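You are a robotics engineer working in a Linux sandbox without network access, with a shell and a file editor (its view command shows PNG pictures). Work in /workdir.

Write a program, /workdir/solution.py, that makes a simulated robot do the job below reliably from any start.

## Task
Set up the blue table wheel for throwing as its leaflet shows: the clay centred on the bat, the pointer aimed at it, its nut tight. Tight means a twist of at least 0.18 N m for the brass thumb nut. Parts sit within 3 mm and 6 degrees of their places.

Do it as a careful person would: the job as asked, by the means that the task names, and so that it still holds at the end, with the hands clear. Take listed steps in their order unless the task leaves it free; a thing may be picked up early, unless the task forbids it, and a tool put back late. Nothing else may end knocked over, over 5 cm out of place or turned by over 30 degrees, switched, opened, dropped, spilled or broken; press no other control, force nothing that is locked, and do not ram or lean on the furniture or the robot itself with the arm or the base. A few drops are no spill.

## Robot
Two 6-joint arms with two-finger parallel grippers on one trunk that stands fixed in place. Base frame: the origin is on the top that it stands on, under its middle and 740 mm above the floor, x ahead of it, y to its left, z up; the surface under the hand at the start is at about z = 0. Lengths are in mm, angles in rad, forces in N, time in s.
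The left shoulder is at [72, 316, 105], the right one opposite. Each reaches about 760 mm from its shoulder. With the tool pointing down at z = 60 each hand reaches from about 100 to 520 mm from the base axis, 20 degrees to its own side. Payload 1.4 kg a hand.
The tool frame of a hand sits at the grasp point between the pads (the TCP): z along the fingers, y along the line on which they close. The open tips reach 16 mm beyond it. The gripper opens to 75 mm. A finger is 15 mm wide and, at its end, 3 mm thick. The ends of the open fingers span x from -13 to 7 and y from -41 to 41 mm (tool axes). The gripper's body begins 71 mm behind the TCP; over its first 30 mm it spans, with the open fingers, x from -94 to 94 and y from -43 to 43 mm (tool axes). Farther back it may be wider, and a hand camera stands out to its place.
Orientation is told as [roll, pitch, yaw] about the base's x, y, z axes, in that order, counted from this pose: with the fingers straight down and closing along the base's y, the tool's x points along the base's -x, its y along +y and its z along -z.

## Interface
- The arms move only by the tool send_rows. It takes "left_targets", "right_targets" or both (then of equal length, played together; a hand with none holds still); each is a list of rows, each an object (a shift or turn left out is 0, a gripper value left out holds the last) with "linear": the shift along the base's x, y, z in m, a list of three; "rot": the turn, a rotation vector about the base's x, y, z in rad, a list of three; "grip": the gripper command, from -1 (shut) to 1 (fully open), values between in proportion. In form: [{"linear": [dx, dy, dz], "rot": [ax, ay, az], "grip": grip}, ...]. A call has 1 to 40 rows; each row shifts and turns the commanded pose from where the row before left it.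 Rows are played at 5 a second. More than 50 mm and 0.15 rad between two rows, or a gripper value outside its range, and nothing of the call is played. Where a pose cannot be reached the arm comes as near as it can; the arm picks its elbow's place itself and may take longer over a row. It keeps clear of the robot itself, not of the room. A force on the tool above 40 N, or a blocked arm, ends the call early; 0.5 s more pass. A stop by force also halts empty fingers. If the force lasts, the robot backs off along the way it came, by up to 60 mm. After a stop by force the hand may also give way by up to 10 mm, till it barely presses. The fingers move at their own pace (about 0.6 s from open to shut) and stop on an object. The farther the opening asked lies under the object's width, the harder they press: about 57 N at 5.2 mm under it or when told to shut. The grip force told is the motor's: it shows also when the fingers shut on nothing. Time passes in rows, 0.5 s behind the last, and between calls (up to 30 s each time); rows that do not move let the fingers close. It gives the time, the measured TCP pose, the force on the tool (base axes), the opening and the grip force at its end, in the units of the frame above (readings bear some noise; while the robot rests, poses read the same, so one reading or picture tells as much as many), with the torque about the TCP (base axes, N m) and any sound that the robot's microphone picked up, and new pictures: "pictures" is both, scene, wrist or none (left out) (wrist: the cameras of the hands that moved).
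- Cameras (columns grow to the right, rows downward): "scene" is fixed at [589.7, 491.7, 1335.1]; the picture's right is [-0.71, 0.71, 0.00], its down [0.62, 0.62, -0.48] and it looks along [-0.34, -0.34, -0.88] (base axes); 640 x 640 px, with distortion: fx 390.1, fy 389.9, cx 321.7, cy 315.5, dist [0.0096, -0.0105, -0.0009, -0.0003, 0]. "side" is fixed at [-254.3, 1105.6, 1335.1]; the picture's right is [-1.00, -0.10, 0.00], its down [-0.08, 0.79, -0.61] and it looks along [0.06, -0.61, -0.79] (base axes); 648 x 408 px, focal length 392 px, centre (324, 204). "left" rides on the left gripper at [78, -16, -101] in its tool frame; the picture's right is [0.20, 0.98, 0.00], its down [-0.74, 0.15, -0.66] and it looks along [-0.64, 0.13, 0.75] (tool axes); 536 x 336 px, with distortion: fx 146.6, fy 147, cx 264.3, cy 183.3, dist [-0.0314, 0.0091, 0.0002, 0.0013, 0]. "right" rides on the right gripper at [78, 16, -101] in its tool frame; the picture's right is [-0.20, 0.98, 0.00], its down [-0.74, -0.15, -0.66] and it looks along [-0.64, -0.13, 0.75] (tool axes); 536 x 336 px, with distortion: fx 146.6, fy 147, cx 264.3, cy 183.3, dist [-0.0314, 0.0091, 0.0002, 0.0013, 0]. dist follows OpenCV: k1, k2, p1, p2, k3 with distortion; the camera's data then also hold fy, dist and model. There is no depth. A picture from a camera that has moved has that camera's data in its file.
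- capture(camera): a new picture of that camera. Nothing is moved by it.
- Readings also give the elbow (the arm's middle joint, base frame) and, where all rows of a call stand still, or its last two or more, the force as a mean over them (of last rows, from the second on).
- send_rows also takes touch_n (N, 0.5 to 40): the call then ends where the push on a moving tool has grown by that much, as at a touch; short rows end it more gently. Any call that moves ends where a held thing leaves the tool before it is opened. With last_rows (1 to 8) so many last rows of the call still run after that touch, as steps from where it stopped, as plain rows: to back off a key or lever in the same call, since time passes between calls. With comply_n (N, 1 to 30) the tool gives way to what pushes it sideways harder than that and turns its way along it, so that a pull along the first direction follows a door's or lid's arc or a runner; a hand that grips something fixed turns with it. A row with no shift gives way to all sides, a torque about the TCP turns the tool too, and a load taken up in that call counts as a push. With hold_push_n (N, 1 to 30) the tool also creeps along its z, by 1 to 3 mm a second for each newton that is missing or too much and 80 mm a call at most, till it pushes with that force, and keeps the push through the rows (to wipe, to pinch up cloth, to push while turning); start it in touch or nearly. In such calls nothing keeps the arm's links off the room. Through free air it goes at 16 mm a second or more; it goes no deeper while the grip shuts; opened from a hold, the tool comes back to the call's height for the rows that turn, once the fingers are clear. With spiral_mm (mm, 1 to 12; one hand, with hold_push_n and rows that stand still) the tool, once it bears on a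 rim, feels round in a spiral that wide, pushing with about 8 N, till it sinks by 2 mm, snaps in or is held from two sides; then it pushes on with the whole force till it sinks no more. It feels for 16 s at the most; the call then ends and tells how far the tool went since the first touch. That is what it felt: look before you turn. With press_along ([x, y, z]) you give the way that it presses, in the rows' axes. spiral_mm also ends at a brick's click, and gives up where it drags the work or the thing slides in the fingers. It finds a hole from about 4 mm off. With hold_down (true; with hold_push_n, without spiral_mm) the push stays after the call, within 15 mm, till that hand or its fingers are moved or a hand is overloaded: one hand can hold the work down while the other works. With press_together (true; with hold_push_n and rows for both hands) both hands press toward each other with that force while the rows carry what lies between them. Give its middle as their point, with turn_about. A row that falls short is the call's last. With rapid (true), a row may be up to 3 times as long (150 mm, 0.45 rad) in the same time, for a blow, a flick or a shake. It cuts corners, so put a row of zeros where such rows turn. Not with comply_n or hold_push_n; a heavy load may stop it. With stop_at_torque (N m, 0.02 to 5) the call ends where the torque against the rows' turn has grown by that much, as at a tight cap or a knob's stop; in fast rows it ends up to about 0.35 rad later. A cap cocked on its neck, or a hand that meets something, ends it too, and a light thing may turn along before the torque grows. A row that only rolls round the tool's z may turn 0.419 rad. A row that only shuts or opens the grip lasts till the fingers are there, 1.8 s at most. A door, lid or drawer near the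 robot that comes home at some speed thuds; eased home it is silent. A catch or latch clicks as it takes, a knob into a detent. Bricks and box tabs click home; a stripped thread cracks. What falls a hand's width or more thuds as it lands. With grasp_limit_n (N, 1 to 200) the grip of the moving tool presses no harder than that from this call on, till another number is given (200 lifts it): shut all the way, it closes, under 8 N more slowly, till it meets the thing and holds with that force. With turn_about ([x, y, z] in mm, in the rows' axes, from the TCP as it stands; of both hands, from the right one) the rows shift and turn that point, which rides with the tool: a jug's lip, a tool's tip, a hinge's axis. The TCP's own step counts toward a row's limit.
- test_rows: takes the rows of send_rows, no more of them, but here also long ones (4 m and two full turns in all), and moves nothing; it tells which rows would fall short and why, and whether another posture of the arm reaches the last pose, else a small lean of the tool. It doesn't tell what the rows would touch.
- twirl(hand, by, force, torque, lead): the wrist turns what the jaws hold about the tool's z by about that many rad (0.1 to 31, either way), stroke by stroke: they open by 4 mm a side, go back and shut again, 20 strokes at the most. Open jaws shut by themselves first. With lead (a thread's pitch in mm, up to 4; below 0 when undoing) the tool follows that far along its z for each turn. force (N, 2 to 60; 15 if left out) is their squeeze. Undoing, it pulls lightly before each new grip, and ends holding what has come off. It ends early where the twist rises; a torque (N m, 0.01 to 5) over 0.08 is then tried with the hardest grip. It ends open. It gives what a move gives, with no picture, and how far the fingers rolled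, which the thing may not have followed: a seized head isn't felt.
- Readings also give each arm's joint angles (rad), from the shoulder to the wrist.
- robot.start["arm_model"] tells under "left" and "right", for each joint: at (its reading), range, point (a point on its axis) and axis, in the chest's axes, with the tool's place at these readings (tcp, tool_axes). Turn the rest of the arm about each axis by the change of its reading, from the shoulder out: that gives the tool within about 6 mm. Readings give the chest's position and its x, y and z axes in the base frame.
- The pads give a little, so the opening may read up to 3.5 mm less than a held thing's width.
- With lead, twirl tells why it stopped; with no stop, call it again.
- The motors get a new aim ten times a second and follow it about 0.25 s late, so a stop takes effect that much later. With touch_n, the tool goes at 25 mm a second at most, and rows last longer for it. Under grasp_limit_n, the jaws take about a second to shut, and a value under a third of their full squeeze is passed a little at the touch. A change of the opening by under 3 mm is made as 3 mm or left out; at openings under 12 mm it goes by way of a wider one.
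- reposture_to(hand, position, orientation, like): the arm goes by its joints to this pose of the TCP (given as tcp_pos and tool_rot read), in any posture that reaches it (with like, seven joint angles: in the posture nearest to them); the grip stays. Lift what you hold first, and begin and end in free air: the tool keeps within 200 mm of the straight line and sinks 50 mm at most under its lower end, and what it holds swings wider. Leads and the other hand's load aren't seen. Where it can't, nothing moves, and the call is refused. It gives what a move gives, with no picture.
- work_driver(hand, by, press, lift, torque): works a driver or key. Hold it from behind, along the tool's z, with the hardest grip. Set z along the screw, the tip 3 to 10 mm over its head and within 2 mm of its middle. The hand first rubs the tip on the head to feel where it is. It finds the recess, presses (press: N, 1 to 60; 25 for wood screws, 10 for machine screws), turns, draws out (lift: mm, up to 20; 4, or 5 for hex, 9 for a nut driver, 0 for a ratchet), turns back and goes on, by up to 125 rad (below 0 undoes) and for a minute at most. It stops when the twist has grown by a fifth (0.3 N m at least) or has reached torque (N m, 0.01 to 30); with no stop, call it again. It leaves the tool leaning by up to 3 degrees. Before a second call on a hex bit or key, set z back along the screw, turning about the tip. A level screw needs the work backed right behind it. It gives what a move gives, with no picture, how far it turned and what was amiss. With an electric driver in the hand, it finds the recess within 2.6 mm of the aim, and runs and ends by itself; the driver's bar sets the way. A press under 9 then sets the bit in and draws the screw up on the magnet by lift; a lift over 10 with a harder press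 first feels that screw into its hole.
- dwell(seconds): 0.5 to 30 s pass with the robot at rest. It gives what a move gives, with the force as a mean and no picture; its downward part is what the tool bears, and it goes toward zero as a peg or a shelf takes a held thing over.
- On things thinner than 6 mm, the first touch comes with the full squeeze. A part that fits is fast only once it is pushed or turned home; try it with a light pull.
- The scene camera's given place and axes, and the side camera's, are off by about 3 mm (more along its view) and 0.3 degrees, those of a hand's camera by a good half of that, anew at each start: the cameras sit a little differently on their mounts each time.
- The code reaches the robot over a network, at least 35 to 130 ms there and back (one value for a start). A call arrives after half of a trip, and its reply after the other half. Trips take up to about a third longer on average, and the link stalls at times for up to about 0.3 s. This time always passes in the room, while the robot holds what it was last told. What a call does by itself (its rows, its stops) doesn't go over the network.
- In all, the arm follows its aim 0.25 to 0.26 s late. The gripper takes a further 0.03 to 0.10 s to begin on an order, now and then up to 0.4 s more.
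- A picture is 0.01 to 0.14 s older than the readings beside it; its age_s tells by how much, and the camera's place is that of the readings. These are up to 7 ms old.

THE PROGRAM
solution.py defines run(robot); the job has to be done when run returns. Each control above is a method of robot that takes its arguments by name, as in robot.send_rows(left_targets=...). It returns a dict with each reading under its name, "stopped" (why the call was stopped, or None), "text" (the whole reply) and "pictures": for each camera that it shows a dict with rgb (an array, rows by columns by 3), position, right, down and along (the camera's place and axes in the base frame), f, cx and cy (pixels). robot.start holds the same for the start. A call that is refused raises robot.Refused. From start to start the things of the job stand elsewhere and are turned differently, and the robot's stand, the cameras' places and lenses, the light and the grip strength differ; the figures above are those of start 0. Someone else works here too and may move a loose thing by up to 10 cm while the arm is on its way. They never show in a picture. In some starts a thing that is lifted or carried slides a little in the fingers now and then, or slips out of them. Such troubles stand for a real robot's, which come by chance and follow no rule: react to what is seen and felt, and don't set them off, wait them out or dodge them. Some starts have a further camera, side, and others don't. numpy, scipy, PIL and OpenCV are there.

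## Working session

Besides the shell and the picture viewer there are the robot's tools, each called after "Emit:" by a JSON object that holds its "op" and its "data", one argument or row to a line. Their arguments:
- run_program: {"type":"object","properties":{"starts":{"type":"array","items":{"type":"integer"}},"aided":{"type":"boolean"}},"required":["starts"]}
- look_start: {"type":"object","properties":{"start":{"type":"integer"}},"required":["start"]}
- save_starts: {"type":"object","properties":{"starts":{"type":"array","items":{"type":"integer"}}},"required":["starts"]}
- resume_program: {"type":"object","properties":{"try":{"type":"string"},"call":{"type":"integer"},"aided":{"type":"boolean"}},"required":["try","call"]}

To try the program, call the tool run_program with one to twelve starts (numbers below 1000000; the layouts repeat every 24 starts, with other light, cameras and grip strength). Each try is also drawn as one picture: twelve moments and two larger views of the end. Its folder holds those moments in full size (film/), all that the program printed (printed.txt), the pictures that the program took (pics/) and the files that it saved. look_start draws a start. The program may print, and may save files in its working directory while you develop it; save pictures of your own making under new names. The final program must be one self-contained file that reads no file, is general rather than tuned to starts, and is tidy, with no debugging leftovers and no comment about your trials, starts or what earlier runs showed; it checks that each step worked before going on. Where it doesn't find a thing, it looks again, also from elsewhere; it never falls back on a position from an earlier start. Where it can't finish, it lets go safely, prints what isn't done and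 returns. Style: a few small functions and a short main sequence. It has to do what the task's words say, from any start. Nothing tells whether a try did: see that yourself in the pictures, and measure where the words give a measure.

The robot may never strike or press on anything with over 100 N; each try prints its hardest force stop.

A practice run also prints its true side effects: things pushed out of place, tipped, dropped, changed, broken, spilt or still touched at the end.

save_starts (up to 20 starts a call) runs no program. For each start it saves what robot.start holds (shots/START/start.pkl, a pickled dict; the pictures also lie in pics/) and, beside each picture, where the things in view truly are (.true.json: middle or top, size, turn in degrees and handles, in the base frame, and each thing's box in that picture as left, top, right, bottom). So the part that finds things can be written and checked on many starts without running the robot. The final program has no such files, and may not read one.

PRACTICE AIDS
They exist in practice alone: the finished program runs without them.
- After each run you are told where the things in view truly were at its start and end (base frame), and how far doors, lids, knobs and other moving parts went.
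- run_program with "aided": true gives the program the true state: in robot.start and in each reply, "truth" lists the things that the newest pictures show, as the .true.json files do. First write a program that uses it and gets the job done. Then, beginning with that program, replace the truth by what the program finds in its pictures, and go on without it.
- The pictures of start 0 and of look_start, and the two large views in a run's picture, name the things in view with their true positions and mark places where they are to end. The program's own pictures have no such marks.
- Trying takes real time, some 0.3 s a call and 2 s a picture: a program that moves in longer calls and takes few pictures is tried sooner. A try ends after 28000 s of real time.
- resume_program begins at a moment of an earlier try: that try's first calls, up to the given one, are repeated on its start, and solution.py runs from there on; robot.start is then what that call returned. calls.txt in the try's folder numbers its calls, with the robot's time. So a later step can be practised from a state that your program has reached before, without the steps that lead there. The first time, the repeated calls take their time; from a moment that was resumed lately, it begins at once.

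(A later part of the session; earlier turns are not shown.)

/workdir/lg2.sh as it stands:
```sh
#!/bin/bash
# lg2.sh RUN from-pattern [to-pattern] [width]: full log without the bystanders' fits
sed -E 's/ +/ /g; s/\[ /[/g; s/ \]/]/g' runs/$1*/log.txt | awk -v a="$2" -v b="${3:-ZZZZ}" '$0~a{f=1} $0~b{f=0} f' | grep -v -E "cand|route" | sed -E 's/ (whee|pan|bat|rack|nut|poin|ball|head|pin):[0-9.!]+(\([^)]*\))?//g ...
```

```bash
cd /workdir; sed -E 's/ +/ /g; s/\[ /[/g; s/ \]/]/g' runs/043_start112/log.txt | awk '/STEP head/{f=1} f' | grep -B7 -m2 "no clear way" | cut -c1-200;  ./lg2.sh 043_start107 "STEP second pan" "STEP head" 170 | grep -v try | grep -B16 "missed by" | tail -17
```

```text
 look148 r [-0.7 -0.1 -0. -0. 0.1 0.1] HEAD:0.95 whee:0.77 bat:0.85 rest:0.24 pan:0.74
 ERR head [-0.4 -1.2 -0.1 0.1 0.]
149 t353.3 r n1 {'grasp_limit_n': 200} at [315.4 -101. 27.3] want [0. 0. 0.] lag [0.2 -0.1 0.] F [0.6 -0.2 5.3] M [-0.24, -0.04, -0.01] w 50.4 53.2 
150 t355.5 r n5 at [314.8 -104.2 47.4] want [0.4 0.7 25.] lag [-0.9 -3.2 -4.2] F [1.4 0.3 -3.3] M [-0.05, 0.01, -0.01] w 45.9 51.9 
151 t356.3 r n1 at [314.2 -103.8 60.3] want [0.1 -0. 15.1] lag [-0.7 0.3 -2.1] F [0.3 0.2 -4.8] M [-0.04, -0.03, 0.0] w 45.9 50.4 
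 look152 r [-0.7 -0.4 0.2 -0. 0.1 -0.] HEAD*:0.90!5([-8.5 0.3 8.8]26.0) whee:0.71 bat:0.84 rest:0.36([-0. 1.1 0.1]0.4) pan:0.56 pan:0.99
 ERR head [-0.8 -1.9 0.5 24.7 25.]
NOTE no clear way for the right arm
--
 look187 r [0.3 -0.6 -0.6 -0. 0.1 -0.1] HEAD:0.95 whee:0.71 bat:0.87 rest:0.30 pan:0.61
 ERR head [-0.9 -0.9 -0.2 0.1 0.]
188 t493.6 r n1 {'grasp_limit_n': 200} at [295.6 -94. 27.5] want [0. 0. 0.] lag [0. -1.1 1.1] F [0. -1.6 4.4] M [-0.23, 0.09, 0.01] w 49.8 53.5 
189 t495.2 r n5 at [293.7 -95.7 46.4] want [0.5 0.8 25.] lag [-2. -1.8 -5.3] F [0.5 -0.6 -4.9] M [-0.06, 0.01, 0.0] w 46.2 44.0 
190 t496.6 r n1 at [293.4 -96.4 62.6] want [0.1 -0.1 15.1] lag [-0.4 -0.7 1.] F [0.8 0. -6.] M [-0.02, 0.02, -0.01] w 45.6 52.0 
 look191 r [0.1 -0. 0.3 0. -0. -0.] HEAD*:0.90([-7.4 0. 8.1]24.9) whee:0.84 bat:0.86 rest:0.28 pan:0.81 pan:0.99
 ERR head [-1.4 -1.1 -0.4 23.6 24.]
NOTE no clear way for the right arm
212 t738.1 l n1 {'touch_n': 10} at [245.4 450.1 71.4] want [-1.1 1.1 -0.3] lag [-0. -0. -0.5] F [0.5 0. 0.7] M [0.01, 0.02, 0.06] w 28.2 0.0 
 look213 l [0.3 0.1 -0.2 -0. 0. 0.1] PAN:0.83
 ERR pan [0.9 0.4 0.5 37.8 38.]
214 t740.3 l n3 {'touch_n': 10} at [245.7 449.8 58.8] want [-0.5 0.4 -13.9] lag [0.2 -0.4 1.3] F [0.1 -0.1 1.7] M [-0.01, 0.05, 0.03] w 28.2 0.0 
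 look215 l [0. -0.5 0. -0.2 0. 0.] PAN:0.41
 ERR pan [5.9 -2.6 -1.5 37.8 38.]
216 t742.7 l n4 {'touch_n': 10} at [246.2 449.3 41.2] want [-0.4 1.6 -19.1] lag [0.6 -1.1 1.3] F [-0.7 0.7 3.3] M [0.02, 0.02, 0.02] w 28.2 0.1 
217 t743.5 l n1 {'touch_n': 10} at [246.8 448.8 40.] want [-0.4 0.8 -1.] lag [1. -1.4 -0.3] F [-0.8 -0.8 2.1] M [0.01, -0.02, 0.01] w 28.2 0.0 
218 t744.2 l n1 {'touch_n': 10} at [246.3 450.1 40.] want [-0.7 1. -0.1] lag [0.2 0.4 0.2] F [-0.1 2. 1.3] M [-0.04, -0.03, 0.01] w 28.2 0.0 
219 t745.0 l n1 {'touch_n': 10} at [246.4 449.8 40.] want [-0.4 0.2 -0.1] lag [0.5 -0.5 0.1] F [0.2 -0.5 1.6] M [0.02, -0.02, -0.01] w 28.2 0.0 
220 t745.7 l n1 {'touch_n': 10} at [245.8 450.6 40.1] want [-0.4 0.3 -0.1] lag [-0.2 0.5 0.2] F [0.4 -0.2 0.8] M [-0.03, -0.01, 0.0] w 28.2 0.1 
 look221 l [-0.1 -0.1 0.2 -0.1 -0.1 0.] PAN:0.27
 ERR pan [16.9 -16.5 -9.5 37.8 45.]
222 t747.7 l n1 {'grasp_limit_n': 200} at [246.7 448.7 42.] want [0. 0. 0.] lag [1. -1.9 1.7] F [-0.2 -0.6 3.5] M [0.11, -0.01, -0.06] w 0.0 43.7 
223 t748.7 l n1 at [252.3 445.7 50.1] want [0. 0. 0.] lag [5.7 -3.3 8.2] F [0.2 -0.8 10.4] M [0.31, 0.02, -0.02] w 27.2 0.1 
224 t750.0 l n4 at [245. 453. 69.4] want [0.5 -0.7 32.2] lag [-7.4 7.6 -12.9] F [-0.9 -1. -0.6] M [0.01, -0.08, 0.0] w 28.2 0.0 
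NOTE the pan was missed by the fingers
```

```bash
cd /workdir && ls && wc -l src/*.py && cat src/10_poses.py src/20_shapes.py
```

```text
a0.py
a1.py
a2.py
a3.py
a4.py
b1.py
b2.py
b3.py
ba.py
ba0.pkl
ba1.pkl
ba2.pkl
ba2.py
ba3.py
base0.py
build.py
c0.py
c1.py
c2.py
c3.py
cm.py
cm2.py
d1.py
d2.py
d3.py
d4.py
devhook.py
devlib.py
dv.py
e1.py
e2.py
e3.py
e4.py
ed.py
f1.py
f2.py
f3.py
fb.py
ff.py
fin.py
fin2.py
fin3.py
fin4.py
fz.py
g1.py
g2.py
g3.py
g4.py
h0.py
h1.py
h1a.out
k0.py
kfit.py
kin.py
lf.py
lf2.py
lg.sh
lg2.sh
lg3.sh
lg4.sh
lg5.sh
m1.py
m1a.out
m2.py
m3.py
m4.py
m5.py
mL.pkl
m_035_start111.pkl
m_035_start77.pkl
m_035_start90.pkl
m_035_start92.pkl
m_035_start96.pkl
m_035_start97.pkl
models0.py
mont.py
ortho.py
ovm.py
pics
q1.py
r1.py
rp.py
runs
s1.out
s1.py
shots
solution.py
src
src_v1
src_v2
src_v3
src_v4
src_v5
st1.py
st2.py
st2a.out
st2b.out
st3.py
st3a.out
st3b.out
start0
survey.py
t1.py
t2.py
t3.py
t4.py
t5.py
t6.py
t7.out
t7.py
t7a.out
t7b.out
t8.out
t8.py
t8a.out
t9.py
tbl.py
v
x1.py
x10.py
x11.py
x12.py
x13.py
x2.py
x3.py
x4.py
x5.py
x6.py
x7.py
x8.py
x9.py
xdrop.py
zm.py
  103 src/10_poses.py
  161 src/20_shapes.py
   82 src/30_kinematics.py
   95 src/40_belief.py
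  213 src/50_vision.py
  266 src/60_arm.py
  195 src/70_cell.py
  179 src/75_grasps.py
  420 src/80_handling.py
  132 src/85_nut.py
   59 src/90_main.py
 1905 total
"""Sets up the blue table wheel in the order of its leaflet.

The edges of the parts' models are matched in the hand cameras' pictures. One
Kalman filter gathers from them where each part is and how far each arm truly
lies from its readings. Lengths are in mm, angles in rad, forces in N.
"""
import contextlib
import copy
import functools
import itertools
from typing import NamedTuple

import cv2
import numpy as np
from numpy.linalg import inv, norm
from scipy.spatial import ConvexHull
from scipy.spatial.distance import cdist
from scipy.spatial.transform import Rotation

DEG = np.pi / 180
X, Y, Z = np.eye(3)


class Failed(Exception):
    """A step did not work."""


class Lost(Failed):
    """A thing is not where it was taken to be."""

    def __init__(self, thing, how):
        super().__init__(f'the {thing.name} {how}')
        self.thing = thing


# ---------------------------------------------------------------------- poses

def pose(shift=(0, 0, 0), turn=(0, 0, 0)):
    T = np.eye(4)
    T[:3, :3] = cv2.Rodrigues(np.array(turn, float))[0]
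    T[:3, 3] = shift
    return T


def step(v):
    return pose(v[:3], v[3:])


def spin(angle, axis=Z):
    return pose(turn=angle * axis)


def lifted(T, height):
    return pose(height * Z) @ T


def offset(A, B):
    """Shift and rotation vector, in the base's axes, that lead from A to B."""
    turn = Rotation.from_matrix(B[:3, :3] @ A[:3, :3].T).as_rotvec()
    return np.r_[B[:3, 3] - A[:3, 3], turn]


def apart(A, B):
    return norm(offset(A, B) * [1, 1, 1, 80, 80, 80])


def shifted(T, v):
    """The pose that the offset v leads to."""
    return pose(T[:3, 3] + v[:3], v[3:]) @ pose(-T[:3, 3]) @ T


def between(A, B, share):
    return shifted(A, share * offset(A, B))


def place(T, points):
    return points @ T[:3, :3].T + T[:3, 3]


def adjoint(T):
    """Carries a small motion from T's own axes to those that T is given in."""
    A = np.zeros((6, 6))
    A[:3, :3] = A[3:, 3:] = T[:3, :3]
    A[:3, 3:] = np.cross(T[:3, 3], T[:3, :3].T).T
    return A


def unit(v):
    return v / (norm(v, axis=-1, keepdims=True) + 1e-9)


def turns(n):
    return np.arange(n) * 2 * np.pi / n


DOWN = spin(np.pi, Y)


def tool(point, heading, tilt, lean=0.0):
    """The tool with its fingers tilted from straight down toward a heading."""
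    return pose(point, heading * Z) @ spin(lean, X) @ spin(-tilt, Y) @ DOWN


# --------------------------------------------------------------------- shapes

def lathe(profile, x=0, y=0, sides=24):
    a = np.linspace(0, 2 * np.pi, sides, endpoint=False)
    return np.array([(x + r * np.cos(t), y + r * np.sin(t), z) for r, z in profile for t in a])


def rod(r, z0, z1, x=0, y=0, sides=24):
    return lathe([(r, z0), (r, z1)], x, y, sides)


def half_lathe(profile, sides):
    return np.array([(r * np.cos(t), r * np.sin(t), z) for r, z in profile
                     for t in np.linspace(1 / r, np.pi - 1 / r, sides + 1)])


def block(hx, hy, z0, z1, x=0, y=0):
    return np.array(list(itertools.product((x - hx, x + hx), (y - hy, y + hy), (z0, z1))), float)


def edge_points(a, b, normals):
    """Rows of a point on the edge, the stretch it stands for and both faces' normals."""
    n = int(norm(b - a) / 2.5) + 1
    return [np.r_[a + (b - a) * (k + 0.5) / n, (b - a) / n, normals] for k in range(n)]


class Solid:
    """The convex hull of some points, less convex holes."""

    def __init__(self, points, *holes):
        hull = ConvexHull(points)
        self.planes = hull.equations[np.unique(hull.equations.round(4) + 0.0, axis=0, return_index=True)[1]]
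        self.middle = (points.min(0) + points.max(0)) / 2
        self.radius = norm(points - self.middle, axis=1).max()
        self.holes = [Solid(hole) for hole in holes]
        normal, rows = hull.equations[:, :3], []
        for i, (corners, neighbours) in enumerate(zip(hull.simplices, hull.neighbors)):
            for k, j in enumerate(neighbours):
                if j > i and normal[i] @ normal[j] < 0.99999:
                    rows += edge_points(*points[np.delete(corners, k)], np.r_[normal[i], normal[j]])
        self.edges = np.array(rows)
        rims = []
        for hole in self.holes:
            E = hole.edges
            rims.append(E[((E[:, 6:9] * E[:, 9:]).sum(1) < 0.8) & (self.depth(E[:, :3]) < 0.1)]
                        * np.repeat([1, -1], 6))
            hole.planes = hole.planes[norm(hole.planes[:, None] - self.planes, axis=2).min(1) > 1e-3]
        E = np.vstack([self.edges] + rims)
        self.edges = E[self.gap(E[:, :3]) < 0.1]

    def depth(self, points):
        return (points @ self.planes[:, :3].T + self.planes[:, 3]).max(1)

    def gap(self, points):
        """At most the distance from each point to the solid; negative inside it."""
        return np.max([self.depth(points)] + [-hole.depth(points) for hole in self.holes], 0)

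    def span(self, eye, rays, grow):
        slope = rays @ self.planes[:, :3].T
        slope[np.abs(slope) < 1e-9] = 1e-9
        t = (grow - self.planes[:, 3] - self.planes[:, :3] @ eye) / slope
        return np.where(slope < 0, t, 0).max(1), np.where(slope > 0, t, 1).min(1)

    def hides(self, eye, points, grow):
        """Which of the points can't be seen from the eye."""
        hidden = crosses(eye, points, self.middle, self.radius + 3)
        if hidden.any():
            rays = points[hidden] - eye
            enter, leave = self.span(eye, rays, grow)
            inside = np.minimum(leave, 1) - np.maximum(enter, 0)
            for hole in self.holes:
                a, b = hole.span(eye, rays, 0.1)
                inside -= (np.minimum(b, leave) - np.maximum(a, enter)).clip(0)
            hidden[hidden] = inside * norm(rays, axis=1) > 0.2
        return hidden


def crosses(eye, points, middle, radius):
    """Which lines from the eye to the points pass through a ball."""
    rays = points - eye
    t = (rays @ (middle - eye) / (rays ** 2).sum(1)).clip(0, 1)
    return norm(eye + rays * t[:, None] - middle, axis=1) < radius


class Shape:
    def __init__(self, *solids, edges=None, grow=-0.05):
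        self.solids, self.grow = solids, grow
        self.edges = np.vstack([s.edges for s in solids]) if edges is None else edges
        points = np.vstack([s.edges[:, :3] for s in solids])
        self.middle = (points.min(0) + points.max(0)) / 2
        self.radius = norm(points - self.middle, axis=1).max()
        self.points = points[np.unique((points / 8).round(), axis=0, return_index=True)[1]]

    def hides(self, eye, points):
        hidden = crosses(eye, points, self.middle, self.radius + 3)
        if hidden.any():
            hidden[hidden] = np.any([solid.hides(eye, points[hidden], self.grow) for solid in self.solids], 0)
        return hidden


DECK = 66.3
SOCKET = pose((101.9, -101.9, 0), np.pi / 4 * Z)


def wheel_shape():
    corner = [8 * np.array([np.cos(a) * np.cos(e), np.sin(a) * np.cos(e), np.sin(e)])
              for a, e in itertools.product(np.linspace(0, np.pi / 2, 4), repeat=2)]
    body = np.array([(i * (117 + x), j * (117 + y), h) for i in (1, -1) for j in (1, -1)
                     for x, y, z in corner for h in (DECK - 8 + z, 8 - z)])
    pegs = [Solid(lathe([(4, DECK), (4, 80), (2.5, 82)], i * 55.2, j * 75.6))
            for i in (1, -1) for j in (1, -1)]
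    return Shape(Solid(body), *pegs,
                 Solid(lathe([(20, DECK), (20, 81.3), (19, 82.3)], sides=32)), Solid(rod(14, 82.3, 94.3)),
                 Solid(np.vstack([block(6, 10.5, 94.3, 110.5), block(5, 10.5, 94.3, 112)])),
                 Solid(place(SOCKET, block(11.8, 11.8, DECK, 96.3)), place(SOCKET, block(6.5, 6.5, DECK, 96.3))))


def pan_shape():
    return Shape(Solid(half_lathe([(114.6, 0), (122, 40)], 48),
                       lathe([(111.3, 3.6), (118.1, 40)], sides=96), rod(24.4, 0, 5)),
                 Solid(half_lathe([(28.3, 3.6), (28.3, 19.6)], 16), rod(24.4, 3.6, 19.6, sides=32)),
                 *[Solid(rod(8.7, 3.6, 18, i * 75.7, 55.4), rod(4.75, 3.6, 18, i * 75.7, 55.4)) for i in (1, -1)])


def disc(r, z0, z1, finger_hole, finger_x, pin_hole, *holes):
    return Solid(rod(r, z0, z1, sides=96), *holes,
                 *[rod(finger_hole, z0, z1, x=i * finger_x, sides=32) for i in (1, -1)],
                 *[rod(pin_hole, z0, z1, y=i * 58.1, sides=16) for i in (1, -1)])


def finger_shape(side):
    """One finger, its pad in the plane y = 0, with the two edges that stand out in pictures."""
    flip = np.array([1, side, 1])
    levels = [np.array([(x0, 0, z), (7.1, 0, z), (7.1, thick, z), (x0 + slant, thick, z)]) * flip
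              for z, x0, thick, slant in ((16, -3.5, 2.6, 0), (-12, -28, 7.4, 8), (-50, -62, 25, 30), (-75, -88, 30, 0))]
    lines = [[(7.0, 3.0, 13), (7.1, 7.4, -12), (7.3, 18.2, -38)],
             [(-7.1, -0.2, 12), (-29.3, 1.0, -12), (-54.3, 2.8, -40)]]
    edges = [row for line in np.array(lines) * flip for a, b in zip(line, line[1:])
             for row in edge_points(a, b, np.zeros(6))]
    return Shape(*[Solid(np.vstack(pair)) for pair in zip(levels, levels[1:])], edges=np.array(edges), grow=1.2)


SHAPES = {
    'wheel': wheel_shape(),
    'pan': pan_shape(),
    'head': Shape(disc(75, 11.4, 20, 14, 36, 3.5, block(6.5, 11, 11.4, 20)), Solid(rod(20, 0, 11.4))),
    'bat': Shape(disc(78, 0, 9, 13.2, 50.2, 6.85)),
    'rack': Shape(Solid(block(70, 22, 0, 30)), Solid(block(6, 6, 30, 114, x=45))),
    'bare rack': Shape(Solid(block(70, 22, 0, 30), block(6.5, 6.5, 4, 30, x=45), *[rod(3.5, 10, 30, x, sides=12) for x in (-50, -5)])),
    'pin': Shape(Solid(lathe([(6, 0), (6, 8.5), (4.5, 10)])), Solid(rod(3, -12, 0, sides=16))),
    'ball': Shape(Solid(lathe([(21.5, 0), (24.3, 4.1), (25.5, 8.2), (26, 13)] +
                              [(26 * np.cos(e), 20.4 + 23.8 * np.sin(e)) for e in np.linspace(0, 1.45, 10)], sides=32))),
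    'post': Shape(Solid(block(6, 6, 1.7, 110.3)), Solid(block(4, 4, 110.3, 122.5)), Solid(rod(2.8, 122.5, 136, sides=16))),
    'pointer': Shape(Solid(block(11, 11, 0, 14.8), block(4.5, 4.5, 0, 14.8)), Solid(block(32.3, 6, 0.5, 9.4, x=43.3)),
                     Solid(np.vstack([block(0, 6, 2, 8, x=75.6), block(0, 0.5, 5, 6, x=100)]))),
    'nut': Shape(Solid(rod(13.2, 4, 14.2, sides=32), rod(3.1, 4, 14.2, sides=16)), Solid(rod(7, 0, 4))),
}
FINGERS = {side: finger_shape(side) for side in (1, -1)}
PALM = Shape(Solid(block(50, 75, -200, -62, x=-43)), edges=np.zeros((0, 12)))
```

```bash
cd /workdir && cat src/30_kinematics.py src/40_belief.py
```

```text
# ----------------------------------------------------------------- kinematics

LOWER = np.array([-2.583, -1.536, 0.035, -1.536, 0.035, -2.059])
UPPER = np.array([3.019, 2.059, 3.054, 1.536, 3.107, 2.059])
STRAIGHT = np.array([0, 0, np.pi / 2, 0, np.pi / 2, 0])
FLANGE = pose((166.3, 0, -44), np.pi / 2 * Y)
MASSES = [(1, (0, 0, 132), 1.4), (2, (120, 0, 55), 1.0), (3, (50, 0, 40), 0.45),
          (4, (10, 0, 0), 0.4), (6, (-35, 0, -90), 0.7)]


class Chain:
    """The joints of one arm; sign is 1 for the right arm and -1 for the left."""

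    def __init__(self, sign):
        self.sign = sign
        self.links = np.array([(60, -300 * sign, 105), (20, 0, 0), (0, 0, 264), (245, 0, 60), (74, 0, 0), (0, 0, 0)])
        self.axes = np.array([sign * Z, Y, Y, Y, -sign * Z, sign * X])

    def frames(self, q):
        """The frames of the six joints and of the tool."""
        F = list(itertools.accumulate(map(pose, self.links, self.axes * (q - STRAIGHT)[:, None]), np.matmul))
        return np.array(F + [F[-1] @ FLANGE])

    def screws(self, F):
        """The motion that each joint gives, one to a column."""
        axes = (F[:6, :3, :3] @ self.axes[:, :, None])[:, :, 0]
        return np.c_[np.cross(F[:6, :3, 3], axes), axes].T

    def loads(self, F, payload):
        """The torque of gravity on each joint, in N m."""
        screws, torque = self.screws(F), np.zeros(6)
        for link, point, mass in MASSES + [(6, *payload)]:
            x, y, _ = place(F[link], np.array(point))
            torque[:link + 1] -= 9.8e-3 * mass * (np.array([0, 0, 1, y, -x, 0]) @ screws)[:link + 1]
        return torque

    def joints(self, T):
        """The joint angles for a pose of the tool, and how far they are from their limits."""
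        x, y, z = T[:3, 3] - 44 * T[:3, 0] - 166.3 * T[:3, 2] - self.links[0]
        heading = np.arctan2(y, x)
        M = spin(-heading) @ T
        yaw, pitch = np.arcsin(np.clip(M[1, 2], -1, 1)), np.arctan2(-M[2, 2], M[0, 2])
        M = spin(-yaw) @ spin(-pitch, Y) @ M
        out, up = np.hypot(x, y) - 20 - 74 * np.cos(pitch), z + 74 * np.sin(pitch)
        forearm, reach = np.hypot(245, 60), np.hypot(out, up)
        bend = np.arccos(np.clip((reach ** 2 - 264 ** 2 - forearm ** 2) / (2 * 264 * forearm), -1, 1))
        shoulder = np.arctan2(out, up) - np.arctan2(forearm * np.sin(bend), 264 + forearm * np.cos(bend))
        elbow = bend + np.arctan2(60, 245)
        q = np.array([self.sign * heading, shoulder, elbow, pitch + np.pi / 2 - shoulder - elbow,
                      np.pi / 2 - self.sign * yaw, self.sign * np.arctan2(M[2, 1], M[1, 1])])
        return q, min((q - LOWER).min(), (UPPER - q).min(), (264 + forearm - reach) / 100)

    def within_range(self, T):
        """The pose at T's place that is turned just so far that no joint comes to its stop."""
        for _ in range(3):
            near = self.frames(self.joints(T)[0].clip(LOWER + 0.005, UPPER - 0.005))[6]
            T = pose(T[:3, 3] - near[:3, 3]) @ near
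        return T


@functools.lru_cache
def hand_balls(opening, sign):
    """Balls (x, y, z, r) in the tool frame that fill the fingers, the palm and the camera."""
    balls = []
    for side in (1, -1):
        for z, x0, x1, thick in ((14.5, -2, 5.5, 3), (8, -9, 5, 4), (0, -16, 4.5, 5.3), (-12, -25, 3.5, 7.4),
                                 (-25, -34, 1, 13), (-38, -44, -2, 18), (-52, -68, -7, 28)):
            count = 2 + int((x1 - x0) / max(thick, 6))
            balls += [(x, side * (opening + thick) / 2, z, thick / 2) for x in np.linspace(x0, x1, count)]
        balls += [(x, side * y, -74, 15) for x in (-10, -44, -78) for y in (12, max(36, opening / 2 + 14))]
    balls += [(x, sign * x / 5, -109, 6) for x in (0, 20, 40, 60)] + [(85.5, sign * 17.6, -109, 16)]
    return np.array(balls + [(-44, 0, -105, 33), (-44, 0, -140, 33), (-44, 0, -175, 36)])


ARM_BALLS = {2: np.array([(x, 0, 60, 36) for x in range(0, 250, 50)]),
             3: np.array([(0, 0, 0, 42), (37, 0, 40, 38), (74, 0, 55, 40)])}


def place_balls(T, balls):
    return np.c_[place(T, balls[:, :3]), balls[:, 3]]


# ----------------------------------------------------------------- the filter

SURPRISE = np.array([2, 2, 2, 0.01, 0.01, 0.01])
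SLIDE = np.array([2, 0.1, 2, 0.005, 0.1, 0.005])
TURNED = np.array([0, 0, 0, 0, 0, 0.08])


class Belief:
    """Small corrections to all poses and to both arms' models, with their covariance."""

    def __init__(self):
        self.mean, self.cov = np.zeros(0), np.zeros((0, 0))

    def add(self, sigma):
        n = len(self.mean)
        self.mean, self.cov = np.pad(self.mean, (0, len(sigma))), np.pad(self.cov, (0, len(sigma)))
        index = np.arange(n, n + len(sigma))
        self.fade(index, 0, sigma)
        return index

    def fade(self, index, keep, sigma):
        """Keeps this share of what is known about some corrections."""
        self.mean[index] *= keep
        self.cov[index] *= np.reshape(keep, (-1, 1))
        self.cov[:, index] *= keep
        self.cov[index, index] += (1 - np.square(keep)) * np.square(sigma)

    def learn(self, H, error, sigma):
        """Takes in that H times the change of the corrections is the error, give or take sigma."""
        gain = self.cov @ H.T @ inv(H @ self.cov @ H.T + np.diag(np.square(sigma)))
        self.mean = self.mean + gain @ error
        self.cov = self.cov - gain @ H @ self.cov


class Body:
    """Something with a pose, on the table or riding on a parent."""

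    def __init__(self, belief, T, sigma=(), parent=None, shape=None, name=''):
        self.belief, self.T, self.parent, self.shape, self.name = belief, T, parent, shape, name
        self.index, self.faint = belief.add(sigma), False

    @property
    def local(self):
        return self.T @ step(self.belief.mean[self.index]) if len(self.index) else self.T

    @property
    def pose(self):
        return self.parent.pose @ self.local if self.parent else self.local

    @property
    def held(self):
        return isinstance(self.parent, Arm)

    def jacobian(self):
        J = self.parent.jacobian() if self.parent else np.zeros((6, len(self.belief.mean)))
        if len(self.index):
            J[:, self.index] += adjoint(self.pose)
        return J

    def motion_against(self, other):
        """How the corrections move this body against another, in this body's axes."""
        return adjoint(inv(self.pose)) @ (self.jacobian() - (other.jacobian() if other else 0))

    def put(self, T, sigma, parent=None):
        """Forgets the old pose for a new one, given against the parent."""
        self.T, self.parent = T, parent
        self.belief.fade(self.index, 0, sigma)

    def attach(self, parent):
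        """From now on the body rides on the parent, where it is."""
        belief, F = self.belief, np.eye(len(self.belief.mean))
        F[self.index] = self.motion_against(parent)
        self.T, self.parent = (inv(parent.pose) if parent else np.eye(4)) @ self.pose, parent
        belief.mean[self.index] = 0
        belief.cov = F @ belief.cov @ F.T

    @property
    def slack(self):
        """How far the body may have moved unnoticed, and the frame in whose axes that is told."""
        return (SLIDE, self.parent.pose @ pose(8 * Z)) if self.held else (SURPRISE, self.pose)

    def spread(self, sigma, frame):
        A = adjoint(inv(self.pose) @ frame)
        return A * np.square(sigma) @ A.T

    def loosen(self, sigma, frame):
        """The body may have moved by about sigma in the frame's axes."""
        self.belief.cov[np.ix_(self.index, self.index)] += self.spread(sigma, frame)

    def settle(self, T, sigma, frame, other=None):
        """The body is known to lie at T against the other, give or take sigma in the frame's axes."""
        H = adjoint(inv(frame) @ self.pose) @ self.motion_against(other)
        self.belief.learn(H, offset(np.eye(4), inv(frame) @ T @ inv(self.pose) @ frame), sigma)
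```

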